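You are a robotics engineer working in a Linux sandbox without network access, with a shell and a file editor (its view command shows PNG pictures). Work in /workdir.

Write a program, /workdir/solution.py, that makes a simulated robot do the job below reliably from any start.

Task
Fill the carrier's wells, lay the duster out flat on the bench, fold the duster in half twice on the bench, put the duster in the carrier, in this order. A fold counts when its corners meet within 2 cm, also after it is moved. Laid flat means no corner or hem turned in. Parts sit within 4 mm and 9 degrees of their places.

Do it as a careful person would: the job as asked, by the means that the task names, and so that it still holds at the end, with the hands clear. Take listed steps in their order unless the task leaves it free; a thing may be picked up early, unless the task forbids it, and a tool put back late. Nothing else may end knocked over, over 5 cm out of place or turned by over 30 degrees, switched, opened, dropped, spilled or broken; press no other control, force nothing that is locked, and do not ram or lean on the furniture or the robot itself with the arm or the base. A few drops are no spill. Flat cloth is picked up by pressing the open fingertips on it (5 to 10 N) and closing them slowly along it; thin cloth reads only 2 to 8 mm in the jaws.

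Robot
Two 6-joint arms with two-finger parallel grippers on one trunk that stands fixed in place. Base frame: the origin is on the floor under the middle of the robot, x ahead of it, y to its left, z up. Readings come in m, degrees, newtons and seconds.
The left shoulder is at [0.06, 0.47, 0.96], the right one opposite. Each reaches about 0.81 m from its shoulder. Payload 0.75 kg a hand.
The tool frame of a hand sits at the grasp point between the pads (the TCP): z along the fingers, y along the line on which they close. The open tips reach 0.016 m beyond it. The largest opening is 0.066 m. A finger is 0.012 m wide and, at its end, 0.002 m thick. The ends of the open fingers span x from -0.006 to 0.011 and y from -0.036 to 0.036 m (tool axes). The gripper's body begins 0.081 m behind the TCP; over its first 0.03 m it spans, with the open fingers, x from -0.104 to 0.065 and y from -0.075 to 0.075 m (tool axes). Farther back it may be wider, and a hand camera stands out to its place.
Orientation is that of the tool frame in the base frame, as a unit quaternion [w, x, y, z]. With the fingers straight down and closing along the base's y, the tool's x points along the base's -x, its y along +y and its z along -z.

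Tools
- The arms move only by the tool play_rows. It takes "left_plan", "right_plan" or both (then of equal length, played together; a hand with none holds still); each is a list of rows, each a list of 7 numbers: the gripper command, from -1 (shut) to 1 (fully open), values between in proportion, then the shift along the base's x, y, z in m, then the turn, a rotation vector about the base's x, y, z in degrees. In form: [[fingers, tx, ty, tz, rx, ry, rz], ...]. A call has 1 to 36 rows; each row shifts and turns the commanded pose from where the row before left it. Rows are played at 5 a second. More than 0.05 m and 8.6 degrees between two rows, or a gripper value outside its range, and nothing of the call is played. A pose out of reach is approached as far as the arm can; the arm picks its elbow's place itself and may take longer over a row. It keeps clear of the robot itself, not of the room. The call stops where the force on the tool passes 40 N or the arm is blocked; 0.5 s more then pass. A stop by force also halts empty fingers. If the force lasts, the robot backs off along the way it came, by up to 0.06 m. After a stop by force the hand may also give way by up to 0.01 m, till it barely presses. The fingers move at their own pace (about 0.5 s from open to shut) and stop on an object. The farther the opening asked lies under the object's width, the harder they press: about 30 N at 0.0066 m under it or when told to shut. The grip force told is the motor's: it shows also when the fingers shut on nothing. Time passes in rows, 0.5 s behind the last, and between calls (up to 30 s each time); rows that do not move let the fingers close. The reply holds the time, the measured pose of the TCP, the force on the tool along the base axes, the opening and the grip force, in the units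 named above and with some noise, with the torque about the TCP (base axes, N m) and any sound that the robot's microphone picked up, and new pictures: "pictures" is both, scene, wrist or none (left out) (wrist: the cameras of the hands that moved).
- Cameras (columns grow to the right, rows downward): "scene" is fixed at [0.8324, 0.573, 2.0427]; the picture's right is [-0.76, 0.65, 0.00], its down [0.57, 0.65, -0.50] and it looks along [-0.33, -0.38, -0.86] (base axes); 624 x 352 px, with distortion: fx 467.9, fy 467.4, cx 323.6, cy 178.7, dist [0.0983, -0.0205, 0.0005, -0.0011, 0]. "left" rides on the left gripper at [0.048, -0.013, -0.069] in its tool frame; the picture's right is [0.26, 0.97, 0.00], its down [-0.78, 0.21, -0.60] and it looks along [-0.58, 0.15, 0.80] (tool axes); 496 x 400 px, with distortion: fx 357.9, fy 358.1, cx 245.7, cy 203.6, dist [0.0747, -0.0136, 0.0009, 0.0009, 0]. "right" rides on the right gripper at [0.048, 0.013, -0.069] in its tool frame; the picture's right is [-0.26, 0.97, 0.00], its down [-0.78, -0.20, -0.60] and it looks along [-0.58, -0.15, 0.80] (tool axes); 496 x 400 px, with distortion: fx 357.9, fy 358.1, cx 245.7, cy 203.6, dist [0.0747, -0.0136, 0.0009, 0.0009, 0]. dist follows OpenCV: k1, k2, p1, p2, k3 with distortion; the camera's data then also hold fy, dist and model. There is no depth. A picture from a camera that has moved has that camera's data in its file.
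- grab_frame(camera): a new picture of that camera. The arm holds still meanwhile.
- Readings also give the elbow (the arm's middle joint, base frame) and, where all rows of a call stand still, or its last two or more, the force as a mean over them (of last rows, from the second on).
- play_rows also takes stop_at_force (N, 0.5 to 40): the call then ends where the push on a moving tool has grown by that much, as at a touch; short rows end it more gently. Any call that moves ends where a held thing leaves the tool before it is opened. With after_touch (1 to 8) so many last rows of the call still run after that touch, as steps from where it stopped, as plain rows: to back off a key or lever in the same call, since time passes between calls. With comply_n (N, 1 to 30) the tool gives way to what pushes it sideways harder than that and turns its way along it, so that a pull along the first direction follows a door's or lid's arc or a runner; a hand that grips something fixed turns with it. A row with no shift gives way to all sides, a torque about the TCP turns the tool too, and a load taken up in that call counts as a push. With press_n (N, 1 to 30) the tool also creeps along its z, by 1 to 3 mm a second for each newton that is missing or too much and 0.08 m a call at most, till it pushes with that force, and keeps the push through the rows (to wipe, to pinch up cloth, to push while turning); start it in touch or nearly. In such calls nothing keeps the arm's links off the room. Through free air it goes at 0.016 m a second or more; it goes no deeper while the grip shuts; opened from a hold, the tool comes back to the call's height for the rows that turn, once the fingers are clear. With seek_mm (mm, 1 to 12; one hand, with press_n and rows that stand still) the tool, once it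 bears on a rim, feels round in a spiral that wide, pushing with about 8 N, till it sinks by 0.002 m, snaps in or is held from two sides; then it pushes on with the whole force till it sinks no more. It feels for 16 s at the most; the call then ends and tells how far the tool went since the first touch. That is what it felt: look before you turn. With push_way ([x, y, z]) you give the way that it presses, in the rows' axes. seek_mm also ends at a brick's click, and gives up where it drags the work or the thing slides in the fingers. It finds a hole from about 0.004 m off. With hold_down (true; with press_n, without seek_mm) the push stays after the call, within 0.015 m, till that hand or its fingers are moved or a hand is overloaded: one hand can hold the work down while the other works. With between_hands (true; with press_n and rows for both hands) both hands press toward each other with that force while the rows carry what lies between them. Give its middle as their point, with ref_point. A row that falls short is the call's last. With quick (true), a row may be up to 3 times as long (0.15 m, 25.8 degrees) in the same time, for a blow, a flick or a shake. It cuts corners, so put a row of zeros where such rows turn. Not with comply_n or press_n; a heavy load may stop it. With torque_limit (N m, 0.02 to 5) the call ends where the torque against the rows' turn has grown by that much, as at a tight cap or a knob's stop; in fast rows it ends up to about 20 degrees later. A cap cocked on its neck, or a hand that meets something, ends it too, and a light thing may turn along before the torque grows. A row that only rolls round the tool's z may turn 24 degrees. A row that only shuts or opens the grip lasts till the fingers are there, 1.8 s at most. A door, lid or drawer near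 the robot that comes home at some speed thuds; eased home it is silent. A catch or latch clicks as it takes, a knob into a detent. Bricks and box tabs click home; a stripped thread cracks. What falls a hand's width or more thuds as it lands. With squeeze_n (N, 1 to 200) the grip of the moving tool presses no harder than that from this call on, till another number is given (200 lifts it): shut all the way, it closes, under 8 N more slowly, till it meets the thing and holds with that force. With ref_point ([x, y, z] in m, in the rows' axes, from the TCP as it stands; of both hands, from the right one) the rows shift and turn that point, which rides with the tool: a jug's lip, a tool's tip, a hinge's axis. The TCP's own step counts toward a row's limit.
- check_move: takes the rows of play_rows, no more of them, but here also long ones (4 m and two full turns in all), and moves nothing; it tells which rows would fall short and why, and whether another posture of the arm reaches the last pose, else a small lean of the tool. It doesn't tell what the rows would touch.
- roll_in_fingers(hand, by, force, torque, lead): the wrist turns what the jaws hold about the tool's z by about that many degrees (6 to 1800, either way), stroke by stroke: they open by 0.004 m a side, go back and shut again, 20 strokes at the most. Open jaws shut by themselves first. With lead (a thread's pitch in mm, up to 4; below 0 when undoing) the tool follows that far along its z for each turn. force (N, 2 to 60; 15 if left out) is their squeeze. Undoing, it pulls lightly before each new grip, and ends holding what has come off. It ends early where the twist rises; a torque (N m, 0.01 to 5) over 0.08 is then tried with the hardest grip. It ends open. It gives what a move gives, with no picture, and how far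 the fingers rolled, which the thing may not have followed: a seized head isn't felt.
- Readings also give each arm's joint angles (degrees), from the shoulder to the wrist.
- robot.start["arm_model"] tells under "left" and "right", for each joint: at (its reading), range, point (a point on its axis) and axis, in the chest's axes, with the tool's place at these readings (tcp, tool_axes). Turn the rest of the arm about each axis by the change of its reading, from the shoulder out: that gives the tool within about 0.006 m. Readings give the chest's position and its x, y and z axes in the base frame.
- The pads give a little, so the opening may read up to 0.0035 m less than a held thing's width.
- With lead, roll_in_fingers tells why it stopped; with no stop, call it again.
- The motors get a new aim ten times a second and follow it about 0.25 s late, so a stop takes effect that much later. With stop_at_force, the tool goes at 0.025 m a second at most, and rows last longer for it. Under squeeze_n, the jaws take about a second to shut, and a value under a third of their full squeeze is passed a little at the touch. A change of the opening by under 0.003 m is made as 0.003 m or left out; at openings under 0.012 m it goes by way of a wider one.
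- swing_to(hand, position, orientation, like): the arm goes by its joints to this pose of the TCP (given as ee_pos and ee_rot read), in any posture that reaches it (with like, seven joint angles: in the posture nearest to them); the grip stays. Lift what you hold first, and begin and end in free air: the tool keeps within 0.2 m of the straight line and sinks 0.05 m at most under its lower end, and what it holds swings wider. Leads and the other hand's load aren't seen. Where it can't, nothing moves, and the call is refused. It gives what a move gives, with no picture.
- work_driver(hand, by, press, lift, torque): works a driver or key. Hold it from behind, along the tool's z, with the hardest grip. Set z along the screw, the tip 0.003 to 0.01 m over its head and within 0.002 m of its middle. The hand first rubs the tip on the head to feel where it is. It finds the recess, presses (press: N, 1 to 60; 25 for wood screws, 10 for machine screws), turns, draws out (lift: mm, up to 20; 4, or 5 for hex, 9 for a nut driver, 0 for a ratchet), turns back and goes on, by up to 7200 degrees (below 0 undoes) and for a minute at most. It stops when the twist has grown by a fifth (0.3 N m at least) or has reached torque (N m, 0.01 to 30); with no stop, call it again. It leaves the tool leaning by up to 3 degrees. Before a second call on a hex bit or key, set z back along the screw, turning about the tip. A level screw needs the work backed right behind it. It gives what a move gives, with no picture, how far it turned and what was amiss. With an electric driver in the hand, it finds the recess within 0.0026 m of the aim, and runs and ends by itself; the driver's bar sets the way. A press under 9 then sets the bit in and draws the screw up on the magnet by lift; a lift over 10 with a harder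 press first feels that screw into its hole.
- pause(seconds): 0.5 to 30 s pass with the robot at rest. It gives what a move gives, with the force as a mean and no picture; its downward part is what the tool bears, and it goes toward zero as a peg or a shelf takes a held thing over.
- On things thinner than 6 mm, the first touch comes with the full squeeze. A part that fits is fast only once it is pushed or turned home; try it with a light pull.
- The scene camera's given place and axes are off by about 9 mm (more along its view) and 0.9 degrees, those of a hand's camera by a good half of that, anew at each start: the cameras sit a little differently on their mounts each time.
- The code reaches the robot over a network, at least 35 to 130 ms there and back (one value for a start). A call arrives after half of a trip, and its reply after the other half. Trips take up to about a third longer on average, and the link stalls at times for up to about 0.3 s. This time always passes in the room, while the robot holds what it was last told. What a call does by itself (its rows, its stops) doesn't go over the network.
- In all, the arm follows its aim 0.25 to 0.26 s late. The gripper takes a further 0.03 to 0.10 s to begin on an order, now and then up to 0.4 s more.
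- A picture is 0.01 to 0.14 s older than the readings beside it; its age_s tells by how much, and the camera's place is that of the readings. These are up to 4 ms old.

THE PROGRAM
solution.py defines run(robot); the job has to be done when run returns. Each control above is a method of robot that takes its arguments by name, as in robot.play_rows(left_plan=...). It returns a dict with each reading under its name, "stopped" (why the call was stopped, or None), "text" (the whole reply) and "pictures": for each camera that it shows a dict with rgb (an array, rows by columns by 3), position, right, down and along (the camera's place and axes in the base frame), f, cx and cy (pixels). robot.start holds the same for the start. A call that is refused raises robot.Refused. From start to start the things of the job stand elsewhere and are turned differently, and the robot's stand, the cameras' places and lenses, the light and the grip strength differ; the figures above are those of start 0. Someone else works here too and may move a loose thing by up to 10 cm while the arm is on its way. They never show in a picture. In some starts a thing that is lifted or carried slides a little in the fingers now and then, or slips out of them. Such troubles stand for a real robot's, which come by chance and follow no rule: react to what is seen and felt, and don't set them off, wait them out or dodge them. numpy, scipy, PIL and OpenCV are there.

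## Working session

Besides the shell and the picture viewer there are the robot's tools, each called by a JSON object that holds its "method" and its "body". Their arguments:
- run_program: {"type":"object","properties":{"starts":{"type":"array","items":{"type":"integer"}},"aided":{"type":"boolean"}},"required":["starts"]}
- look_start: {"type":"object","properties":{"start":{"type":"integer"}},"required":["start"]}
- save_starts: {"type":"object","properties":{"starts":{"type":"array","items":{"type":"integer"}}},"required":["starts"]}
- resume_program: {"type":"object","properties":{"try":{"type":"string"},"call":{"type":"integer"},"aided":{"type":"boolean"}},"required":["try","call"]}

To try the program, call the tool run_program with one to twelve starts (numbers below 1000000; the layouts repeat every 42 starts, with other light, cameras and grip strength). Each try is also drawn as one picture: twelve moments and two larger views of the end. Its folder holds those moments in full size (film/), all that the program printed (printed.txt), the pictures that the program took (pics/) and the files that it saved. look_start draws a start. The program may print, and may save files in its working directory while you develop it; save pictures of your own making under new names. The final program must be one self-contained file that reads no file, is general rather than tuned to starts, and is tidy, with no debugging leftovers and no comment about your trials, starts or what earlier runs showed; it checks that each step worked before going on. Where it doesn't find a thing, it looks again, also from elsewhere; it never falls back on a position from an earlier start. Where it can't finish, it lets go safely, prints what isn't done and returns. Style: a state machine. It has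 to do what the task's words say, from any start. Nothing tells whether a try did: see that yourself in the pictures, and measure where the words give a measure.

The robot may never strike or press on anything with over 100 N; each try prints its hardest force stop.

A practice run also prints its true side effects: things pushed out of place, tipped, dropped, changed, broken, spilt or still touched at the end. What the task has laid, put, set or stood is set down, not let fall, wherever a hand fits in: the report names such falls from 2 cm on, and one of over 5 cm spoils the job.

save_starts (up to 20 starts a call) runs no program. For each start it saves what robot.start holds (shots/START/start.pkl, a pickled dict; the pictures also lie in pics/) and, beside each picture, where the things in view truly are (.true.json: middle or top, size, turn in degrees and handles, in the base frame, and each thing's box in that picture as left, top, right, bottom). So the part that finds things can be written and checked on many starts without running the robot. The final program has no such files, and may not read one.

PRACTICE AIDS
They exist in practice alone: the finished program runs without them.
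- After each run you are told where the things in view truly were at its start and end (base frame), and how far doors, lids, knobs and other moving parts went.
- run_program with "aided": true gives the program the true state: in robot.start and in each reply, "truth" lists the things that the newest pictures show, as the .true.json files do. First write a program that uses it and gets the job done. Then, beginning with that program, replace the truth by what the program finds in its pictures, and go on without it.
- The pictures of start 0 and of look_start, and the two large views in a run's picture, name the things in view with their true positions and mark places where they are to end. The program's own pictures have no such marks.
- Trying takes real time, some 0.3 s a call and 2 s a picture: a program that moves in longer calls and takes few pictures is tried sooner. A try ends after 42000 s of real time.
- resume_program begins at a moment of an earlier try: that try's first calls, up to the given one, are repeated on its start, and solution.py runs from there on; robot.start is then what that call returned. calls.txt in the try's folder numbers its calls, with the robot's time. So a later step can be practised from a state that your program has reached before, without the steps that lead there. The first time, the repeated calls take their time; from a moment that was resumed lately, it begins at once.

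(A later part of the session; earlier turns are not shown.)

```bash
cd /workdir/dev; head -c 29000 e_cloth.py
```

```text
from c_parts import *


# ---------------------------------------------------------------- seeing the duster

SIDE = 0.335        # of the square duster


def yellowness(view):
    """Above zero where the picture shows the duster's colour."""
    red, green, blue = np.moveaxis(blur(view.rgb, 0.7), -1, 0)
    hue = np.minimum(green - 0.62 * red, 1.08 * red - green) / (green + 12)
    strength = (green - blue) / (green + 20)
    pale = view.clear & (strength < 0.27) & (hue > 0) & (green > 90)
    bench = np.percentile(strength[pale], 70) if pale.sum() > 500 else 0.17
    return np.minimum(strength - bench - 0.13, 2 * hue)


def straight(points):
    """The line on the bench (a x + b y + c = 0) that fits these points."""
    dx, dy, x, y = cv2.fitLine(np.float32(points[:, :2] * 1000), cv2.DIST_HUBER, 3, 1e-2, 1e-3).ravel()
    return np.array([-dy, dx, (dy * x - dx * y) / 1000])


def crossing(first, second):
    x, y, w = np.cross(first, second)
    return np.array([x / (w or 1e-9), y / (w or 1e-9), BENCH])


Tip = collections.namedtuple("Tip", "point inward angle index")


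class Outline:
    """The duster from straight above, pieced together from views."""

    def __init__(self, middle, half, step=0.002, height=BENCH + 0.003):
        self.grid, self.height = Grid(middle[:2] - half, middle[:2] + half, step), height
        self.colour = np.full(self.grid.shape, -0.2, np.float32)
        self.creases = np.zeros(self.grid.shape, np.float32)
        self.known = np.zeros(self.grid.shape, bool)
        self.mask = self.known.copy()
        self.field = np.full(self.grid.shape, -1.0)
        self.rim = np.zeros((0, 3))

    def add(self, view):
        colour, seen = self.grid.unwarp(view, yellowness(view), self.height)
        shade = self.grid.unwarp(view, np.log(blur(view.rgb[..., 0], 1.5) + 10), self.height)[0]
        fresh = seen & ~self.known
        self.colour[fresh], self.known = colour[fresh], self.known | seen
        self.creases[fresh] = np.hypot(*np.gradient(shade, self.grid.step))[fresh]
        patches, count = ndimage.label(ndimage.binary_opening(self.colour > 0))
        if count:
            disc = cv2.getStructuringElement(cv2.MORPH_ELLIPSE, (int(0.018 / self.grid.step) | 1,) * 2)
            largest = np.uint8(patches == np.bincount(patches.ravel())[1:].argmax() + 1)
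            self.mask = ndimage.binary_fill_holes(cv2.morphologyEx(largest, cv2.MORPH_CLOSE, disc))
            self.field = ndimage.distance_transform_edt(self.mask) - ndimage.distance_transform_edt(~self.mask)
            contour = max(cv2.findContours(np.uint8(self.mask), cv2.RETR_EXTERNAL, cv2.CHAIN_APPROX_NONE)[0], key=len)
            self.rim = np.c_[self.grid.place(contour[:, 0, ::-1]), np.full(len(contour), BENCH)]
        return self

    @property
    def area(self):
        return self.mask.sum() * self.grid.step ** 2

    @property
    def middle(self):
        return at_height(self.grid.place(np.argwhere(self.mask).mean(0)), BENCH)

    def read(self, raster, points):
        return sample(raster, self.grid.cells(np.atleast_2d(points))[..., ::-1])

    def depth(self, points):
        """How far inside the outline these points lie."""
        return self.read(self.field, points) * self.grid.step

    def unseen(self):
        """The middle of the longest stretch where the duster runs out of the views, or None."""
        edges, count = ndimage.label(self.mask & ndimage.binary_dilation(~self.known, iterations=2), np.ones((3, 3)))
        if not count:
            return None
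        cells = np.argwhere(edges == np.bincount(edges.ravel())[1:].argmax() + 1)
        return at_height(self.grid.place(cells.mean(0)), BENCH)

    def tips(self, reach=0.03):
        """The corners of the outline."""
        if len(self.rim) * self.grid.step < 4 * reach:
            return []
        along = np.r_[0, np.cumsum(length(np.diff(self.rim, axis=0, append=self.rim[:1])))]

        def at(distances):
            return np.stack([np.interp(distances, along[:-1], c, period=along[-1]) for c in self.rim.T], -1)
        back, ahead = unit(at(along[:-1] - reach) - self.rim), unit(at(along[:-1] + reach) - self.rim)
        angles = np.degrees(np.arccos(np.clip((back * ahead).sum(1), -1, 1)))
        inward = unit(back + ahead)
        window = int(1.5 * reach / self.grid.step) | 1
        hidden = self.read(np.float32(ndimage.binary_dilation(~self.known, iterations=2, border_value=1)), self.rim)
        hidden = ndimage.maximum_filter1d(hidden, window, mode="wrap") > 0
        angles[hidden | (self.depth(self.rim + inward * reach / 3) < 0)] = 180
        angles += np.linspace(0, 1e-3, len(angles))     # breaks ties
        sharpest = ndimage.minimum_filter1d(angles, window, mode="wrap")
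        return [Tip(self.rim[i], inward[i], angles[i], i) for i in np.flatnonzero((angles == sharpest) & (angles < 135))]

    def sharpened(self, tip):
        """The tip where its two flanks meet, if they are straight enough for that."""
        for first, last in ((0.014, 0.07), (0.007, 0.04)):
            offsets = np.arange(first / self.grid.step, last / self.grid.step).astype(int)
            flanks = [self.rim[(tip.index + side * offsets) % len(self.rim)] for side in (1, -1)]
            lines = [straight(flank) for flank in flanks]
            point, bent = crossing(*lines), max((flank[:, :2] @ line[:2]).std() for flank, line in zip(flanks, lines))
            if length(point - tip.point) < 0.85 * first and bent < 0.0012:
                back, ahead = (unit(flank.mean(0) - point) for flank in flanks)
                return Tip(point, unit(back + ahead), np.degrees(np.arccos(back @ ahead)), tip.index)
        return tip

    def roughness(self, tip):
        """How creased the cloth looks behind a tip."""
        points = np.array([tip.point + distance * way(bearing(tip.inward) + angle)
                           for distance in np.arange(0.012, 0.06, 0.003) for angle in range(-40, 41, 5)])
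        points = points[self.depth(points) > 0.007]
        return self.read(self.creases, points).mean() if len(points) else np.inf

    def bulge(self, first, second):
        """How far the outline between two tips strays from the straight line."""
        rim = np.roll(self.rim, -first.index, 0) - first.point
        offsets, split = abs(rim @ np.cross(UP, unit(second.point - first.point))), second.index - first.index
        return min(offsets[:split].max(), offsets[split:].max())

    def offset(self, point, inward, half=0.008):
        """How far inward of a point the duster begins, along a short stretch of its edge; NaN if that is not seen."""
        offsets, found = np.arange(-0.05, 0.05, 0.0005), []
        for aside in np.arange(-half, half, 0.002):
            line = point + aside * np.cross(UP, inward) + offsets[:, None] * inward
            entry = (self.depth(line) > 0).argmax()
            if entry >= 6 and self.read(np.float32(self.known), line[entry - 6]) > 0.99:
                found.append(offsets[entry])
        return np.median(found) if len(found) > 2 else np.nan

    def corners(self):
        """Where the four sides, taken as straight, meet: near right, far right, far left, near left."""
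        corners = np.c_[cv2.boxPoints(cv2.minAreaRect(np.float32(self.rim[:, :2]))), np.full(4, BENCH)]
        corners = corners[np.argsort([bearing(corner - corners.mean(0)) for corner in corners])]
        corners = np.roll(corners, -np.argmax(unit(np.roll(corners, -1, 0) - corners)[:, 0]), 0)
        lines = []
        for first, second in zip(corners, np.roll(corners, -1, 0)):
            inward = np.cross(UP, unit(second - first))
            fan = np.linspace(first, second, 30)[4:-4, None] + np.arange(-0.005, 0.1, 0.0005)[:, None] * inward
            lines.append(straight(fan[np.arange(len(fan)), (self.depth(fan) > 0).argmax(1)]))
        return np.array([crossing(lines[i - 1], lines[i]) for i in range(4)])

    def folds(self, allowance=0.0):
        """0, 1 or 2 where this is the outline of the duster flat, or neatly folded so often; else None."""
        if self.area < SIDE ** 2 / 5:
            return None
        corners = self.corners()
        sides = length(corners - np.roll(corners, -1, 0))
        strays = self.depth(np.linspace(corners, np.roll(corners, -1, 0), 40)[2:-2])
        print('   SHAPE area %.4f sides' % self.area, (sides * 1e3).round(), 'corners', (self.depth(corners) * 1e3).round(), 'strays', (strays.min(0) * 1e3).round(), (strays.max(0) * 1e3).round(), 'at', corners[0, :2])  # DEV
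        if self.depth(corners).min() < -0.012 - allowance or abs(strays).max() > 0.011 + allowance:
            return None
        for folds, shares, most in ((0, (1, 1), 0.012), (1, (0.5, 1), 0.009), (2, (0.5, 0.5), 0.009)):
            excess = sides - SIDE * np.tile(shares, 2)
            if excess.min() > -0.014 - allowance / 2 and excess.max() < most + allowance / 2:
                return folds
        return None


def overhead(arm, point, distance, yaw=0.0):
    """A pose that shows a point from as steeply above as the arm can reach."""
    toward, best = arm.toward(point), None
    for spot, lean in itertools.product((-0.15, -0.3), range(-25, 45, 5)):
        tool = arm.aiming(hand(toward + yaw, lean, toward), point, distance, (0.0, spot))
        steepness = unit(apply(tool, arm.mount[:3, 3]) - point)[2] + 0.1 * spot
        if (best is None or steepness > best[0]) and tool[2, 3] > BENCH + 0.09 and arm.stretch(tool) < 0.95 \
                and arm.reaches(tool):
            best = steepness, tool
    return viewpoint(arm, point, distance) if best is None else best[1]


def survey(rig, expected):
    """Look until the whole outline of the duster has been seen. Returns None if it is not there."""
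    arm, outline, aim = rig.left if expected[1] > -0.08 else rig.right, Outline(expected, 0.55), expected
    park(rig, rig.other(arm))
    for sway in (0, 0, 0, 15, -15, 0):
        rig.move({arm: [clear_of_bench(arm), overhead(arm, aim, 0.46, sway)]}, speed=0.3, grips={arm: 1})
        outline.add(rig.look(arm))
        if outline.area < 0.002:
            return None
        edge = outline.unseen()
        if edge is None:
            break
        aim = edge + 0.04 * unit(edge - outline.middle)
    return outline


def close_look(rig, arm, point):
    """The outline round a point, from just above it."""
    rig.move({arm: [clear_of_bench(arm), overhead(arm, point, 0.24)]}, speed=0.25, grips={arm: 1})
    return Outline(point, 0.09, 0.001).add(rig.look(arm))


def find_duster(rig, carrier, expected):
    """The duster's outline: looked for where it is expected, then from the scene camera, then along the bench."""
    outline = None if expected is None else survey(rig, expected)
    if outline is None:
        park(rig, *rig.arms)
        rough = Outline(carrier[:3, 3], 0.9, 0.004).add(rig.look_scene())
        spots = [rough.middle] if rough.area > 0.005 else []
        for spot in spots + list(apply(carrier, [(0.05, 0.4, 0), (0.05, 0.1, 0), (0.3, 0.4, 0), (0.05, 0.65, 0)])):
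            outline = outline or survey(rig, spot)
    if outline is None:
        raise Setback("the duster is not found")
    return outline


# ---------------------------------------------------------------- taking hold of the duster

DOWN = [0, 0, -1]
GAPE = 0.036        # the opening for letting go
LIP = 0.008         # between a hem and the fingertip that stands on the bench beside it
MARGIN = 0.008      # between a corner's hold and the hem that it carries
SCOOP = 0.028       # how far a finger goes under the folded duster's crease
HELD = 0.0008       # least opening of fingers that hold cloth
TIGHT = 0.0055      # above this opening the fingers are stuck on a fold, and the layers within it are loose

# A way to pinch: the opening, how closely the hand follows the inner finger, and by how many degrees it tilts onto
# the outer finger.
Pinch = collections.namedtuple("Pinch", "opening follow tilt")
ONE_PLY, TWO_PLY = Pinch(0.036, 0.7, 3.2), Pinch(0.056, 1.0, 3.2)

# Where a hold was taken, the bearings (from the hand's yaw) of the hem that it carries and of the way out of the
# cloth, and how much of that hem's length it takes up.
Hold = collections.namedtuple("Hold", "tool hem outward inset", defaults=(0.0, 90.0, 0.034))


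def edge_hold(tool, inward):
    return Hold(tool, outward=bearing(-inward) - bearing(tool[:3, 1]) + 90)


def yaw_of(arm):
    """The hand's yaw, were it stood upright."""
    axis = np.cross(arm.tool[:3, 2], -UP)
    return bearing(turn(unit(axis) * np.arccos(-arm.tool[2, 2])) @ arm.tool[:3, 1]) - 90


def easiest(arm, tools, suits=lambda tool: True, easy=0.93):
    """The first pose well within reach, else the least stretched one within reach at all, else None."""
    for tool in sorted(tools, key=lambda tool: max(arm.stretch(tool), easy)):
        if arm.stretch(tool) < 0.965 and suits(tool) and arm.reaches(tool):
            return tool
    return None


def has_room(tool, opening, solids):
    """Whether a hand with its fingertips near the bench keeps clear of the robot's stand and of the solids."""
    points = apply(tool, hand_points(opening))
    points[:, 2] = np.maximum(points[:, 2], BENCH + 0.005)
    return min(tool[0, 3], backed(tool, 0.12)[0, 3]) > 0.245 and clearance(points, solids) > 0.003


def aloft(arm, point, rotation, easy=0.93):
    """A pose with the fingertips at a point, leaning out of a rotation as far as the reach needs, or None."""
    most = 43 + 400 * np.clip(point[2] - BENCH - 0.02, 0, 0.1)
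    tools = [holding(tilted(rotation, way(arm.toward(point)), lean), point) for lean in (*np.arange(0, most, 2.5), -10, -20, -30)]
    return easiest(arm, tools, lambda tool: tool[2, 2] < -np.cos(np.radians(most)), easy)


def tilted(rotation, toward, degrees):
    """The rotation with the fingertips pointing that much farther along a level direction."""
    return turn(np.cross(toward, UP) * np.radians(degrees)) @ rotation


def raised(arm, height):
    tool = aloft(arm, arm.tip + UP * height, arm.tool[:3, :3])
    return backed(arm.tool, height) if tool is None else tool


def clear_of_bench(arm, height=0.12):
    if arm.tip[2] > BENCH + height:
        return arm.tool
    tool = aloft(arm, at_height(arm.tip, BENCH + height), hand(yaw_of(arm)))
    return backed(arm.tool, height) if tool is None else tool


def hand_solid(tool, margin):
    """The gripper's body as an obstacle for the other hand."""
    return tool @ pose(position=(-0.02, 0, -0.25)), np.array([0.085, 0.075, 0.11]), margin


def over_hem(arm, point, inward, solids, style, freedom=20):
    """A pose with one fingertip on the cloth and the other on the bench beside the hem, or None."""
    toward, tools = arm.toward(point), []
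    for change, lean in itertools.product(sorted(range(-freedom, freedom + 1, 10), key=abs), (*range(0, 46, 5), -15)):
        closing = way(bearing(inward) + change)
        rotation = tilted(hand(toward + wrap(bearing(closing) + 90 - toward, 180), lean), closing, style.tilt)
        tools.append(holding(rotation, point + (style.opening / 2 - LIP) * closing))
    return easiest(arm, tools, lambda tool: has_room(tool, style.opening, solids)
                   and arm.reaches(pinching(tool, inward, style, 0.01)))


def pinching(tool, inward, style, width):
    """The pose of a hand that began its pinch at this one, when its fingers have come to that width."""
    closing = np.sign(tool[:3, 1] @ inward) * unit(at_height(tool[:3, 1], 0))
    return shifted(tool, style.follow * (style.opening - width) / 2 * closing)


def scooping(point, inward, tilt, width):
    """The pose of a hand that tilts onto its outer finger, with that finger's tip at a point."""
    return holding(hand(bearing(inward) - 90, tilt, bearing(inward)), point, TIP - (0, width / 2, 0))


def sawing(arm, point, inward, solids):
    """Poses that work a fingertip under the crease at a point, or None. It saws along the crease so as to drag no cloth in."""
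    sways = 0.012 * np.r_[0, np.tile([1, 0, -1, 0], 5)]
    points = point + np.outer(np.linspace(-0.02, SCOOP, len(sways)), inward) + np.outer(sways, np.cross(inward, UP))
    for change, first in itertools.product((0, -8, 8, -16), (36, 39, 42, 45, 33)):
        tools = [scooping(at, way(bearing(inward) + change), tilt, OPENING) for at, tilt in zip(points, np.linspace(first, first + 8, len(points)))]
        if has_room(tools[0], OPENING, solids) and arm.reaches(tools[0]) and easiest(arm, tools[-1:]) is not None:
            return tools
    return None


def over_corner(arm, tip, other, solids):
    """A pose for pinching a tip, its way into the cloth, and the way of the hem that runs toward another point.

    The fingers close along that hem if the arm can reach so, else across it."""
    side = np.sign(np.cross(tip.inward, other - tip.point)[2]) or 1.0
    along = way(bearing(tip.inward) + side * min(tip.angle, 100) / 2)
    across = side * np.cross(along, UP)
    tool = over_hem(arm, tip.point + MARGIN * across, along, solids, ONE_PLY)
    if tool is not None:
        return tool, along, along
    return over_hem(arm, tip.point + 0.018 * along, across, solids, ONE_PLY, 30), across, along


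def lane(carrier, *least):
    """A frame for the work between the carrier and the bench's left end; the duster's near right corner is to lie at its origin."""
    frame = holding(spin(min(bearing(carrier[:3, 0]), 0.0)), apply(carrier, (0.215, 0.228, 0)), np.array([SIDE, 0, 0]))
    least = np.minimum(least, (np.inf, apply(carrier, (-0.1, 0.345, 0))[1]))
    return shifted(frame, frame[:3, :2] @ np.maximum(least - frame[:2, 3], 0))


class ClothHands:
    """What the hands can do with the duster. Each step raises a Setback where it fails."""

    def __init__(self, rig):
        self.rig, self.left, self.right = rig, rig.left, rig.right
        self.holds = {}
        self.carrier, self.solids = None, []

    def press_on(self, arm, tool, opening, force):
        """Bring the fingertips down to a pose and press them on what lies there."""
        if tool is None:
            raise Setback("a place on the duster is out of reach")
        rig = self.rig
        rig.move({arm: [shifted(tool, UP * 0.08), shifted(tool, UP * 0.045)]}, grips={arm: order(opening)}, squeeze_n=200)
        rig.move({arm: shifted(tool, UP * 0.025)}, speed=0.08)
        rig.move({arm: shifted(tool, UP * 0.009)}, speed=0.06)
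        if length(gap(arm.tool, shifted(tool, UP * 0.009))[3:]) > 0.012:
            raise Setback("the hand did not get to the duster")
        rig.play({arm: [None] * 6}, press_n=force, push_way=DOWN)

    def slide(self, arm, tools, opening):
        """Press on the duster at the first pose and slide it, with all its layers, to the last."""
        if any(tool is None for tool in tools):
            raise Setback("a place is out of reach")
        self.press_on(arm, tools[0], opening, 3)
        if tools[1:]:
            lows = [apply(tool, hand_points(opening))[:, 2].min() for tool in (arm.tool, *tools[1:])]
            self.rig.move({arm: [shifted(tool, UP * (lows[0] - low)) for tool, low in zip(tools[1:], lows[1:])]},
                          speed=0.05, press_n=3, push_way=DOWN)
            note(self.rig, 'SLID', arm, tools[-1])  # DEV
        self.rig.move({arm: raised(arm, 0.05)}, speed=0.1)

    def pinch(self, arm, tool, inward, style):
        """Press the fingertips on the cloth, close them slowly along it and lift; if none is caught, smooth it out again."""
        rig = self.rig
        self.press_on(arm, tool, style.opening, 7)
        widths = np.r_[np.arange(style.opening, 0.006, -0.005), 0, 0]
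        tools = [pinching(tool, inward, style, max(width, 0.004)) for width in widths]
        rows = [np.r_[order(width), step[3:], 0, 0, 0].tolist() for width, step in zip(widths[1:], map(gap, tools, tools[1:]))]
        rig.take(rig.robot.play_rows(**{arm.side + "_plan": rows}, press_n=7, push_way=DOWN))
        arm.grip = -1.0
        if rig.reply["stopped"]:
            print('   GATHER', rig.reply["stopped"][60:200], arm.force, rig.other(arm).force)  # DEV
            rig.set_grip(arm, 0)
        rig.move({arm: shifted(arm.tool, UP * 0.025)}, speed=0.08)
        note(rig, 'PINCH', arm)  # DEV
        if arm.width >= HELD + 0.0003:
            return True
        rig.move({arm: shifted(tool, 0.012 * (UP + inward))}, speed=0.08)
        self.stroke({arm: -inward})
        return False

    def carry(self, goals, speed=0.2):
        """Take the hands that hold the duster through their poses (with no speed, one a row), and see that it came along."""
        if any(tool is None for tools in goals.values() for tool in tools):
            raise Setback("a place is out of reach")
        widths = {arm: arm.width for arm in goals}
        if speed is None:
            self.rig.play(goals, quick=True)
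        else:
            self.rig.move(goals, speed)
        for arm, tools in goals.items():
            note(self.rig, 'carried', arm, tools[-1])  # DEV
            if arm.width < HELD <= widths[arm]:
                raise Setback("the duster slipped out of the fingers")
            if length(gap(arm.tool, tools[-1])[3:]) > 0.04:
                raise Setback("a hand that carries the duster was held up")

    def stroke(self, ways):
        """Open the fingers, stroke the hem outward with the inner ones and lift them off."""
        self.rig.play({arm: [None] * 3 for arm in ways}, dict.fromkeys(ways, order(GAPE)))
        strokes = {}
        for arm, outward in ways.items():
            rotation = tilted(hand(yaw_of(arm)), outward, 8)
            tools = (aloft(arm, arm.tip + out * outward - UP * 0.003, rotation, 0.95) for out in np.linspace(0.012, 0.044, 9))
            tools = list(itertools.takewhile(lambda tool: tool is not None and has_room(tool, GAPE, self.solids), tools))
            strokes[arm] = [tools[0], tools[-1]] if tools else [arm.tool] * 2
        self.rig.move(strokes, speed=0.08)
        self.rig.move({arm: clear_of_bench(arm) for arm in ways})

    def release(self):
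        self.stroke({arm: way(yaw_of(arm) + hold.outward) for arm, hold in self.holds.items()})
        self.holds.clear()

    def put_down(self):
        """Lay down what may still be held: where it was taken if that is near, else in the open."""
        holds = self.holds
        park(self.rig, *(arm for arm in self.rig.arms if arm not in holds))
        if all(arm.tip[2] < BENCH + 0.15 for arm in holds):
            tools = {arm: hold.tool if length(gap(arm.tool, hold.tool)[3:]) < 0.12 else arm.tool for arm, hold in holds.items()}
            self.rig.move({arm: shifted(tool, UP * (0.012 - clearance(apply(tool, hand_points(GAPE)), self.solids)))
                           for arm, tool in tools.items()}, speed=0.1)
            self.release()
        elif len(holds) == 1:
            self.trail_out(*holds)
        else:
            self.lay_away(min(length(self.left.tip - self.right.tip), 0.3))

    # -------- one hand on a crumpled duster

    def dragging(self, tip, goal, inward):
        """Poses for dragging a tip to a goal with the left hand's fingertips, or None."""
        arm, turned = self.left, wrap(bearing(inward) - bearing(tip.inward))
        points = np.linspace(tip.point + 0.018 * tip.inward, goal + 0.018 * inward, 5)
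        yaws = arm.toward(points[2]) + np.linspace(-0.5, 0.5, 5) * np.clip(turned, -100, 100)
        tools = [aloft(arm, point, hand(yaw)) for point, yaw in zip(points, yaws)]
        return tools if all(tool is not None and has_room(tool, 0, self.solids) for tool in tools) else None

    def fetch(self, outline):
        """Pinch the duster's top layer and lift it, so that it falls open, and trail it out. Returns where it was let go."""
        spots = outline.grid.points(BENCH)[::5, ::5][outline.mask[::5, ::5]]
        depths = outline.depth(spots)
        spots = spots[depths > min(0.022, 0.8 * depths.max())]
        for arm, spot in itertools.product(self.rig.arms, spots[np.argsort(spots @ way(np.random.uniform(-45, 45)))]):
            tool = aloft(arm, spot, hand(arm.toward(spot)))
            if tool is not None and has_room(tool, OPENING, self.solids):
                break
        else:
            raise Setback("the duster is out of reach")
        park(self.rig, self.rig.other(arm))
        closing = unit(at_height(tool[:3, 1], 0))
        if not any(self.pinch(arm, tool, closing, Pinch(opening, 0, 0, 0)) for opening in (0.022, 0.035, OPENING)):
            raise Setback("the fingers got no hold of the duster")
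        self.holds[arm] = Hold(arm.tool)
        self.carry({arm: [clear_of_bench(arm, 0.3)]})
        return self.trail_out(arm)

    def trail_out(self, arm):
        """Lay the duster that hangs from one hand down in a line, its lowest corner first. Returns where it was let go."""
        frame = lane(self.carrier, 0.275, -0.01)
        legs = (((0.06, 0.12, 0.5), (-0.05, 0.08, 0.5), (0.03, 0.1, 0.3), (0.22, 0.19, 0.1), (0.37, 0.26, 0.025))
                if arm is self.left else ((0.16, 0.12, 0.42), (0.14, 0.11, 0.2), (0.06, 0.04, 0.025)))
        self.carry({arm: [aloft(arm, point, hand(arm.toward(point))) for point in apply(frame, legs)]})
        self.release()
        return apply(frame, legs[-1])

    # -------- both hands on a hem

    def take_corner(self, arm, tip, other, solids):
        """Look at a tip closely and pinch it by the hem that runs toward another point."""
        for _ in range(3):
            outline = close_look(self.rig, arm, tip.point + 0.02 * tip.inward)
            near = [seen for seen in outline.tips() if length(seen.point - tip.point) < 0.05]
            if not near:
                draw(self.rig, outline, 'lost')  # DEV
                raise Setback("the duster's corner is no longer where it was seen")
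            tip = outline.sharpened(min(near, key=lambda seen: length(seen.point - tip.point) + seen.angle / 2000))
            tool, inward, along = over_corner(arm, tip, other, solids)
            draw(self.rig, outline, 'tip', [] if tool is None else apply(tool, [TIP + [0, s * GAPE / 2, 0] for s in (1, -1)]))  # DEV
            if self.pinch(arm, tool, inward, ONE_PLY):
                yaw = yaw_of(arm)
                self.holds[arm] = Hold(arm.tool, bearing(along) - yaw, bearing(-inward) - yaw, 0.024 + 0.004 * (inward @ along))
                return
        raise Setback("the fingers got no hold of the duster")

    def take_hem(self, first, second):
        """The right hand takes one tip, then the left hand the other."""
        park(self.rig, self.left)
        self.take_corner(self.right, first, second.point, self.solids)
        self.take_corner(self.left, second, first.point, self.solids + [hand_solid(self.right.tool, 0.02)])
        self.carry({arm: [raised(arm, 0.07)] for arm in self.holds})

    @property
    def whole_hem(self):
        """The distance of hands that hold a whole hem between them."""
        return SIDE - sum(hold.inset for hold in self.holds.values())

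    def hem_poses(self, frame, span, legs):
        """Poses of the hands that carry a hem along the frame. A leg is (x, height) or (x, height, lean, toward)."""
        goals, apart = {}, np.clip(400 * (0.26 - span), 0, 35)      # on a short hem the hands lean away from each other
        for arm, y, side in ((self.right, 0.0, 1), (self.left, span, -1)):
            ahead, goals[arm] = bearing(frame[:3, 0]), []
            for x, z, lean, toward in ((*leg, apart, 90)[:4] for leg in legs):
                rotation = hand(ahead + side * 90 - self.holds[arm].hem, lean, ahead + side * toward)
                goals[arm].append(aloft(arm, apply(frame, (x, y + self.holds[self.right].inset, z)), rotation))
        return goals

    def carry_hem(self, frame, span, legs, speed=0.2):
        self.carry(self.hem_poses(frame, span, legs), speed)

    def put_hem(self, frame, span):
        """Set the held hem down along the frame's y axis, drawn straight, so that its corners fall outward."""
        self.carry_hem(frame, span, [(MARGIN + 0.02, 0.04, 25, 90)], speed=0.1)
        self.carry_hem(shifted(frame, -0.006 * frame[:3, 1]), span + 0.012, [(MARGIN, 0.014, 25, 90)], speed=0.06)
        self.release()

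    def hang_up(self):
        """Lift the hem and draw the hands apart, to its length or until it is taut. Returns their distance."""
        left, right, pulls = self.left, self.right, []
        span = min(length(left.tip - right.tip) - 0.003, self.whole_hem)
        self.carry_hem(lane(self.carrier, 0.275, -0.01), span, [(0.07, 0.38)])
        away = unit(at_height(left.tip - right.tip, 0))
        while span < self.whole_hem - 0.01 and len(pulls) < 20:
            before = length(left.tip - right.tip)
            self.carry({left: [shifted(left.tool, away * 0.012)]}, speed=0.08)
            pulls.append((right.force - left.force) @ away / 2)
            span = length(left.tip - right.tip)
            if span - before < 0
```

```bash
cd /workdir/dev; tail -c +29001 e_cloth.py
```

```text
.006 or pulls[-1] - pulls[0] > 2.5:
                return span - 0.008
        return self.whole_hem

    def draw_over_edge(self, frame, span):
        """Lower the hanging duster before the bench and draw it over the edge, till its lower hem lies at the frame's origin."""
        before = apply(inverse(frame) @ self.carrier, [(-0.185, 0.25, 0), (-0.185, 0.55, 0)])[:, 0].min()
        self.carry_hem(frame, span, [(before, 0.38)])
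        self.rig.take(self.rig.robot.pause(seconds=1.0))
        self.carry_hem(frame, span, [(before, 0.3)])
        self.carry_hem(frame, span, [(-0.02, 0.28), (0.09, 0.23), (0.17, 0.175)], speed=0.15)
        self.carry_hem(frame, span, [(0.2, 0.16)], speed=0.06)

    def lay_away(self, span):
        """Lay the hanging duster out from the bench's edge on, and let go as far away as the right hand reaches."""
        frame = lane(self.carrier, 0.28, -0.01)
        self.draw_over_edge(frame, span)
        ends = itertools.product(np.arange(0.32, 0.15, -0.01), np.arange(0.015, 0.05, 0.01))
        for reach, height in sorted(ends, key=lambda end: end[1] - 0.5 * end[0]):
            last = self.hem_poses(frame, span, [(reach, height)])[self.right][0]
            if last is not None and has_room(last, GAPE, self.solids):
                break
        print('   LAY span %.3f release at %.3f %.3f' % (span, reach, height))  # DEV
        self.carry_hem(frame, span, [(reach - 0.02, 0.09), (reach, height)], speed=0.15)
        self.release()

    def swing_out(self, span):
        """Swing the hanging duster out, so that its far hem lands beyond the hands' reach, and draw it straight."""
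        frame = lane(self.carrier, 0.275, -0.01)
        for reach in np.arange(0.31, 0.15, -0.01):
            if self.hem_poses(frame, span, [(reach + 0.005, 0.365)])[self.right][0] is not None:
                break
        print('   SWING span %.3f reach %.3f' % (span, reach))  # DEV
        legs = [(reach - short, height) for short, height in
                ((0.27, 0.365), (0.18, 0.365), (0.09, 0.365), (0, 0.365), (0, 0.345), (0.025, 0.245), (0.07, 0.16), (0.09, 0.14))]
        self.carry_hem(frame, span, legs[:1])
        self.rig.take(self.rig.robot.pause(seconds=2.0))
        self.carry_hem(frame, span, legs[1:], speed=None)
        self.carry_hem(frame, span, [(0.09, 0.085)], speed=0.12)
        self.put_hem(frame, span)

    # -------- folding

    def lower_corner(self, arm, expected, inward):
        """The corner that lies on the bench, seen from the hand above it; None while it is hidden."""
        view = self.rig.look(arm)
        outline, fingers = Outline(expected, 0.14, 0.001).add(view), view.on_level(view.pixels(arm.tip), BENCH)[0]
        tips = [outline.sharpened(tip) for tip in outline.tips(0.018) if tip.inward @ inward > 0.7 and length(tip.point - fingers) > 0.022]
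        draw(self.rig, outline, 'hem', [expected]); print('   CORNER', arm.side, [((t.point - expected)[:2] * 1e3).round() for t in tips])  # DEV
        return min((tip.point for tip in tips), key=lambda point: point @ inward, default=None)

    def lower_hem(self, frame):
        """Carry the held hem back till both lower corners have been seen. Returns their frame, or None if they lie badly."""
        corners = dict.fromkeys((self.right, self.left))
        self.carry_hem(frame, self.whole_hem, [(0.15, 0.125, 20, 145)], speed=0.1)
        for leg in ((0.11, 0.095), (0.08, 0.075), (0.05, 0.06), (0.02, 0.055)):
            self.carry_hem(frame, self.whole_hem, [(*leg, 45, 145)], speed=0.1)
            for arm, y, inward in ((self.right, 0, 45), (self.left, SIDE, -45)):
                if corners[arm] is None:
                    corners[arm] = self.lower_corner(arm, apply(frame, (0.02, y, 0)), frame[:3, :3] @ way(inward))
            right, left = corners.values()
            if right is not None and left is not None:
                found = holding(spin(bearing(left - right) - 90), (left + right) / 2, np.array([0.002, SIDE / 2 - 0.003, 0]))
                return found if abs(length(left - right) - SIDE + 0.005) < 0.015 and apply(inverse(frame), left)[1] < SIDE + 0.035 else None
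        return None

    def fold_square(self):
        """Lay the held duster's lower half anew, and bring the held hem back onto the corners that are seen lying there."""
        frame = lane(self.carrier, 0.3, 0.03)
        for _ in range(3):
            self.draw_over_edge(frame, self.whole_hem)
            found = self.lower_hem(frame)
            if found is not None:
                return self.put_hem(found, self.whole_hem)
        self.swing_out(self.whole_hem)
        raise Setback("the duster's lower half does not lie straight")

    def edge_point(self, arm, corner, along, inward, distance):
        """From close by: the point of the folded duster's edge that lies this far along it from a corner."""
        outline = close_look(self.rig, arm, corner + 0.04 * along + 0.015 * inward)
        point = corner + (distance + np.nan_to_num(outline.offset(corner + 0.03 * inward, along))) * along
        offset = outline.offset(point, inward)
        print('   EDGE %.4f %.4f' % ((point - corner) @ along - distance, offset))  # DEV
        if np.isnan(offset):
            raise Setback("the duster's edge is no longer where it was seen")
        return point + offset * inward

    def take_edge(self, arm, point, inward):
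        """Pinch both layers at an edge of the folded duster, lift them and see that neither has stayed behind."""
        tool = over_hem(arm, point, inward, self.solids, TWO_PLY)
        if not self.pinch(arm, tool, inward, TWO_PLY):
            raise Setback("the fingers got no hold of the duster")
        self.holds[arm] = edge_hold(tool, inward)
        self.carry_edge(arm, point, inward, [(0.075, 0.068, 0)], speed=0.08)
        view = self.rig.look(arm)
        pixels = view.pixels([point + inset * inward + offset * np.cross(UP, inward)
                              for inset in (0.008, 0.012, 0.016) for offset in np.arange(-0.06, 0.06, 0.003)])
        cloth = sample(yellowness(view), pixels[view.sees(pixels)]) > 0
        if cloth.sum() > 0.4 * len(cloth) + 2:
            raise Setback("the fingers did not get both layers")

    def carry_edge(self, arm, origin, inward, legs, speed=0.1):
        """Take a held edge along a line. A leg is (distance, height, lean of the fingertips along the line)."""
        hold = self.holds[arm]
        level = hand(bearing(-inward) - hold.outward, -np.degrees(np.arcsin(hold.tool[2, 0])))
        self.carry({arm: [aloft(arm, origin + distance * inward + UP * height, tilted(level, inward, lean))
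                          for distance, height, lean in legs]}, speed)

    def strip_at_hand(self, corners):
        """Whether the left hand can stand upright on the right end of the once folded duster."""
        along = unit(corners[3] - corners[0])
        tools = (over_hem(self.left, corners[0] + 0.07 * np.cross(along, UP) + off * along, along, self.solids, TWO_PLY, 0)
                 for off in (-0.005, 0.005))
        return all(tool is not None and abs(tool[2, 0]) < 0.2 for tool in tools) and corners[:, 0].min() > 0.25

    def shift_strip(self, corners):
        """Slide the once folded duster to where it is folded again."""
        frame, along = lane(self.carrier, 0.29, 0.03), unit(corners[3] - corners[0])
        middles = np.linspace(corners.mean(0), apply(frame, (SIDE / 4, SIDE / 2 + 0.025, 0)), 3)
        bearings = np.linspace(bearing(along), bearing(frame[:3, 1]), 3)
        lead = np.clip(2 * (middles[-1] - middles[0]) @ along, -0.05, 0.05)
        self.slide(self.left, [aloft(self.left, middle + lead * way(to), hand(to - 90)) for middle, to in zip(middles, bearings)], OPENING)

    def fold_strip(self, corners):
        """With the left hand, bring the strip's right end onto its left end."""
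        arm, along = self.left, unit(corners[3] - corners[0])
        ahead = np.cross(along, UP)
        left = self.edge_point(arm, corners[3], ahead, -along, 0.066)
        right = self.edge_point(arm, corners[0], ahead, along, 0.07)
        self.take_edge(arm, right, along)
        legs = [(0.12 - length(left - right), 0.08, -30), (-0.16, 0.078, -45), (-0.1, 0.064, -35), (-0.072, 0.052, -30)]
        self.carry_edge(arm, left, along, legs)
        self.carry_edge(arm, left, along, [(-0.038, 0.018, -30)], speed=0.05)
        self.stroke({arm: along})
        self.holds.clear()

    # -------- putting the folded duster away

    def shift_packet(self, arm, corners, goal):
        """Slide the folded duster, square to the carrier, till the middle of its crease lies at a goal."""
        inward, behind = np.cross(UP, unit(corners[1] - corners[0])), self.carrier[:3, 1]
        points = np.linspace(corners[:2].mean(0) + 0.035 * inward, goal + 0.035 * behind, 5)
        yaws = np.linspace(bearing(inward), bearing(behind), 5) - 180 * (arm is self.left)
        self.slide(arm, [easiest(arm, [holding(hand(yaw, lean), point) for lean in range(0, 46, 3)],
                                 lambda tool: has_room(tool, OPENING, self.solids)) for point, yaw in zip(points, yaws)], OPENING)

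    def loading_place(self):
        """Where the right hand can get under the crease beside the carrier, as near its middle line as may be."""
        behind = self.carrier[:3, 1]
        for nearer in np.arange(0, 0.05, 0.01):
            place = apply(self.carrier, (-nearer, 0.3, 0))
            place = place + behind * max(0.0, -0.03 - place[1])
            if self.right.stretch(scooping(place, behind, 40, OPENING)) < 0.89:
                break
        return place

    def crease_at_hand(self, corners):
        middle, inward = corners[:2].mean(0), np.cross(UP, unit(corners[1] - corners[0]))
        return abs(apply(inverse(self.carrier), middle)[0]) < 0.06 and inward @ self.carrier[:3, 1] > 0.98 and all(
            sawing(self.right, middle + off * inward, inward, self.solids) for off in (-0.006, 0.008))

    def take_crease(self, point, inward):
        """Work a finger of the right hand under the crease, and grip all layers by their faces."""
        rig, arm, tools = self.rig, self.right, sawing(self.right, point, inward, self.solids) or [None]
        self.press_on(arm, tools[0], OPENING, 3)
        tools = [shifted(tool, UP * (arm.tool[2, 3] - tools[0][2, 3] + 0.002)) for tool in tools]
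        rig.play({arm: tools[1:]})
        note(rig, 'PINCH under', arm, tools[-1])  # DEV
        if gap(arm.tool, tools[-1])[3:] @ inward > 0.008:
            rig.move({arm: shifted(tools[0], UP * 0.005)}, speed=0.06)
            raise Setback("the finger did not get under the duster")
        widths, eased = np.r_[np.linspace(OPENING, 0, 9)[1:], 0], np.minimum(np.arange(9) / 4, 1)
        rig.play({arm: [shifted(tools[-1], share * (0.005 * UP - 0.004 * inward) - tools[-1][:3, 1] * (OPENING - max(width, 0.004)) / 2)
                        for width, share in zip(widths, eased)]}, {arm: order(widths)})
        note(rig, 'PINCH', arm)  # DEV
        if arm.width < 3 * HELD:
            raise Setback("the fingers got no hold of the duster")

    def stow_packet(self, corners):
        """With the right hand, draw the folded duster by its crease low over the wall, and lay it in the compartment."""
        arm, along, behind = self.right, unit(corners[1] - corners[0]), self.carrier[:3, 1]
        inward, goal = np.cross(UP, along), apply(self.carrier, COMPARTMENT)

        def poses(width, legs):
            return [scooping(goal + distance * behind + UP * height, behind, tilt, width) for distance, height, tilt in legs]
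        park(self.rig, self.left)
        point = self.edge_point(arm, corners[0], along, inward, SIDE / 4)
        self.take_crease(point, inward)
        self.carry({arm: [shifted(arm.tool, UP * 0.045 - 0.025 * inward)]}, speed=0.07)
        self.carry({arm: poses(0.004, [(0.17, 0.055, 42), (0.11, 0.05, 40), (0.07, 0.03, 36), (0.03, 0.018, 25), (SCOOP - 0.078, 0.012, 5)])}, speed=0.07)
        self.rig.set_grip(arm, 0.03)
        self.rig.move({arm: poses(0.03, [(-0.085, 0.018, -5), (-0.095, 0.04, -12), (-0.09, 0.12, -15)])}, speed=0.08)
        stack(self.rig, 'stowed')  # DEV


class Opener:
    """Chooses, from each new outline, the next move that brings a crumpled or badly folded duster nearer to flat."""

    def __init__(self, hands):
        self.hands = hands
        self.begin()

    def begin(self, folded=False):
        self.marks = []     # places where a tip is less worth taking
        self.head = None        # where the hanging duster was let go: the tip farthest from there is a true corner
        self.best, self.fruitless = 0.0, 9 if folded else 0
        self.swings = 0     # in a row

    def doubts(self, outline, tips):
        """How unlike a true corner each tip is."""
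        points = np.array([tip.point for tip in tips]).reshape(-1, 3)
        doubts = np.array([abs(tip.angle - 88) / (15 if tip.angle > 88 else 22) + min(outline.roughness(tip), 40) / 12 for tip in tips])
        for point, weight in self.marks:
            doubts += weight * (length(points - point) < 0.055)
        if self.head is not None and tips:
            doubts += 10 * (length(outline.rim - self.head).max() - length(points - self.head)) - 1.5
        return doubts

    def choose(self, outline):
        """The cost of the tips most like the ends of one hem; these; and how to drag one of them into reach first."""
        hands = self.hands
        meeting = apply(hands.carrier, (0.02, 0.26, 0))     # a spot that both hands reach
        detour = 5 if outline.area > 0.7 * SIDE ** 2 else 1     # the cost of a drag, which spoils a duster that lies nearly open

        def taking(arm, tip, other, *more):
            return over_corner(arm, tip, other.point, hands.solids + list(more))[0]

        tips = [tip for tip in outline.tips() if apply(inverse(hands.carrier), tip.point)[0] > -0.142]
        pairs, best = [], (np.inf, None, None, None)
        for (first, one), (second, two) in itertools.permutations(zip(tips, self.doubts(outline, tips)), 2):
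            across = second.point - first.point
            pairs.append((one + two + 40 * outline.bulge(first, second) + 0.5 * (1 - unit(across)[1])
                          + max(3 * (SIDE - length(across)), 40 * (length(across) - SIDE - 0.01)), first, second))
        for cost, first, second in sorted(pairs, key=lambda pair: pair[0]):
            if cost > best[0]:
                break
            right = taking(hands.right, first, second)
            if right is not None and second.point[1] - first.point[1] > 0.08 \
                    and taking(hands.left, second, first, hand_solid(right, 0.035)) is not None:
                return cost, first, second, None
            drags = [(first, meeting)] if length(first.point - meeting) > 0.07 else []
            drags += [(second, first.point + 0.29 * way(70))] * (right is not None)
            for tip, goal in drags:
                tools = hands.dragging(tip, goal, unit(outline.middle - goal)) if cost + detour < best[0] else None
                if tools is not None:
                    best = cost + detour, first, second, tools
        return best

    def step(self, outline):
        hands = self.hands
        if self.best and outline.area > 1.15 * self.best:
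            self.fruitless = 0
        self.best = max(self.best, outline.area)
        cost, first, second, drag = self.choose(outline) if self.fruitless < 5 else (np.inf, None, None, None)
        print('   CHOICE %.1f' % cost, first and (int(first.angle), int(second.angle), drag and drag[0][:2, 3]))  # DEV
        if cost > 11:
            self.begin()
            self.head = hands.fetch(outline)
            return
        self.marks, self.head = self.marks + [(first.point, 0.7), (second.point, 0.7)], None
        self.fruitless += 1
        if drag is not None:
            hands.slide(hands.left, drag, 0)
            self.marks = [(apply(drag[-1], TIP), -1.5)]
            return
        self.fruitless += outline.area < 0.7 * SIDE ** 2
        hands.take_hem(first, second)
        span = hands.hang_up()
        near_hem = np.cross(first.inward + second.inward, second.point - first.point)[2] > 0
        swing = near_hem and self.swings < 2 and (cost < 3.5 or outline.area > 0.7 * SIDE ** 2) and span > hands.whole_hem - 0.02
        self.swings = self.swings + 1 if swing else 0
        (hands.swing_out if swing else hands.lay_away)(span)
        self.marks = [(at_height(arm.tip, BENCH), 1.5) for arm in hands.rig.arms]
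```

```bash
cd /workdir/dev; sed -i 's/Pinch(opening, 0, 0, 0)) for opening in (0.022, 0.035, OPENING)/Pinch(opening, 0, 0)) for opening in (0.035, 0.05, OPENING)/' e_cloth.py; grep -n "Pinch(" e_cloth.py; cat devjob.py; cat s.sh; cat sol_whole.py
```

```text
228:ONE_PLY, TWO_PLY = Pinch(0.036, 0.7, 3.2), Pinch(0.056, 1.0, 3.2)
463:        if not any(self.pinch(arm, tool, closing, Pinch(opening, 0, 0)) for opening in (0.035, 0.05, OPENING)):
from devutil import *
from g_job import *
hook_outline(Outline)
START=os.getcwd().split('start')[-1]
def resumed(name,robot):
    job=Job.__new__(Job); got=load(name,robot)
    if isinstance(got[1],dict): job.rig=got[0]; job.__dict__.update(got[1])
    else:
        job.rig,job.calibration=got[:2]; job.parts=make_parts(); job.waiting=[]
        for p in job.parts: p.frame=well_frame(job.carrier,p.name); p.fallen=False; p.handled=True
    for k,v in DEFAULTS().items(): job.__dict__.setdefault(k,v)
    job.setbacks=collections.Counter(); numbered(job.rig.robot); renew(job); return job
def DEFAULTS(): return dict(layings=0,holds={},folds=None,outline=None,expected=None,marks=[],held=None,goals=None,calibrated=True,parts_seen=False,stowed=False,stuck=False)
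def keep(job,name): save(name+'_'+START,job.rig,{k:v for k,v in job.__dict__.items() if k not in('rig','setbacks')})
Arm.balance=np.ones(3,np.float32)
def shot(rig,arm,name): cv2.imwrite('g%s.png'%name,np.uint8(np.clip(rig.look(arm).rgb[...,::-1],0,255)))
def tilt(T,axis,deg): return holding(turn(axis*np.radians(deg))@T[:3,:3],apply(T,TIP))
def variant():
    k=int(open('/workdir/ck/variant').read()); open('/workdir/ck/variant','w').write(str(k+1)); return k
def tcorners(rig):
    return np.array(truth_of(rig.robot.grab_frame(camera='scene'))['duster']['own_corners'])

def checkpoint(job):
    rig=job.rig; rob=rig.robot; rep=rig.reply; rig.robot=None; rig.reply={k:v for k,v in rep.items() if k!='pictures'}
    d={k:v for k,v in job.__dict__.items() if k not in('rig','setbacks')}; job.calibration.sightings=[]
    os.makedirs('ck',exist_ok=True); pickle.dump((rig,d),__import__('gzip').open('ck/%d.pkl.gz'%rob.n,'wb',1)); rig.robot=rob; rig.reply=rep
    print('STATE folds',job.folds,'t=%.0f'%rep['time'])
builtins.checkpoint=checkpoint
def again(run,call,robot):
    """the job as it was after an inspection; returns it and its next state"""
    job=Job.__new__(Job); job.rig,d=pickle.load(__import__('gzip').open('/workdir/runs/%s/ck/%d.pkl.gz'%(run,call))); job.__dict__.update(d)
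    for k,v in DEFAULTS().items(): job.__dict__.setdefault(k,v)
    job.rig.robot=Proxy(robot,call); job.setbacks=collections.Counter(); numbered(job.rig.robot); renew(job)
    return job,{None:job.open_duster,0:job.fold_first,1:job.fold_second,2:job.stow_duster}[job.folds]

def watch_pinches(job):
    """a picture after every closing"""
    real=job.rig.robot._r
    class W:
        def __getattr__(s,n): return getattr(real,n)
        def play_rows(s,**k):
            side='left' if 'left_plan' in k else 'right'; closing='press_n' in k and k[side+'_plan'][-1][0]<-0.99
            r=real.play_rows(**k,**({'pictures':'wrist'} if closing else {}))
            if closing: cv2.imwrite('g%03dshut_%.0f.png'%(job.rig.robot.n,r[side+'_gripper_width']*1e4),np.uint8(r['pictures'][side]['rgb'][70:370,100:400,::-1]))
            return r
    job.rig.robot._r=W()

def trace_legs(job,split=True):
    import e_cloth
    real=e_cloth.carry
    def carry(rig,goals,speed=0.2):
        n=len(next(iter(goals.values())))
        for g in ([{a:t[i:i+1] for a,t in goals.items()} for i in range(n)] if split else [goals]):
            real(rig,g,speed); c=tcorners(rig)
            print('LEG',*[((a.tip-UP*BENCH)*1e3).round().astype(int) for a in goals],'|',*((c-UP*BENCH)*1e3).round().astype(int))
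    e_cloth.carry=carry

def guarded(f):
    def run(robot):
        quiet()
        try: f(robot)
        except Exception:
            import traceback; print('CRASH',' | '.join(l.strip() for l in traceback.format_exc().split('\n')[-9:] if '^^' not in l and l.strip())[-420:],file=sys.__stdout__)
    return run

def closeups(job,folds):
    o=job.outline; rig=job.rig
    if not 0.024<o.area<0.036 or o.depth(o.corners()).min()<-0.02: return
    q=o.corners(); arm=rig.left if o.middle[1]>-0.08 else rig.right; p=q[3]+0.03*unit(q[1]-q[3]); stack(rig,'seen')
    T=[t for t in (arm.aiming(hand(yaw,lean),p,0.19,(0.0,-0.25)) for yaw in (-40,-20,0) for lean in (-10,0,10)) if arm.reaches(t) and t[0,3]>0.24]
    if T: rig.move({arm:T[0]},speed=0.25); snap(rig,arm,'c')
builtins.closeups=closeups

def renew(job):
    if not hasattr(job,'hands'): job.hands=ClothHands(job.rig); job.opener=Opener(job.hands)
    job.hands.carrier,job.hands.solids=job.carrier,job.solids(None); job.opener.__dict__.setdefault('swings',0); job.patience=job.rig.reply['time']+500
P=${P:-'STACK|STOP|#|TRUE|: [a-z]|one:|Done|CHOICE|CORNER|GATHER|STATE|LAY|SWING|PINCH'} W=${W:-125} N=${N:-60} /workdir/dev/shown.sh ${1:-1} ${2:-5} ${3:-0.6} 'top_*.png' 'g*c.png' | sed 's/pairs(01 12 23 30 02 13)//; s/  */ /g; s/ tip .* lean/ lean/; s/ str .*w / w /; s/\. / /g; s/\.]/]/g'
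import sys; sys.path.insert(0,'/workdir/dev')
from devjob import *
@guarded
def run(robot):
    job=Job(Proxy(robot)); numbered(job.rig.robot); job.patience=1100
    job.run(job.resume)
```

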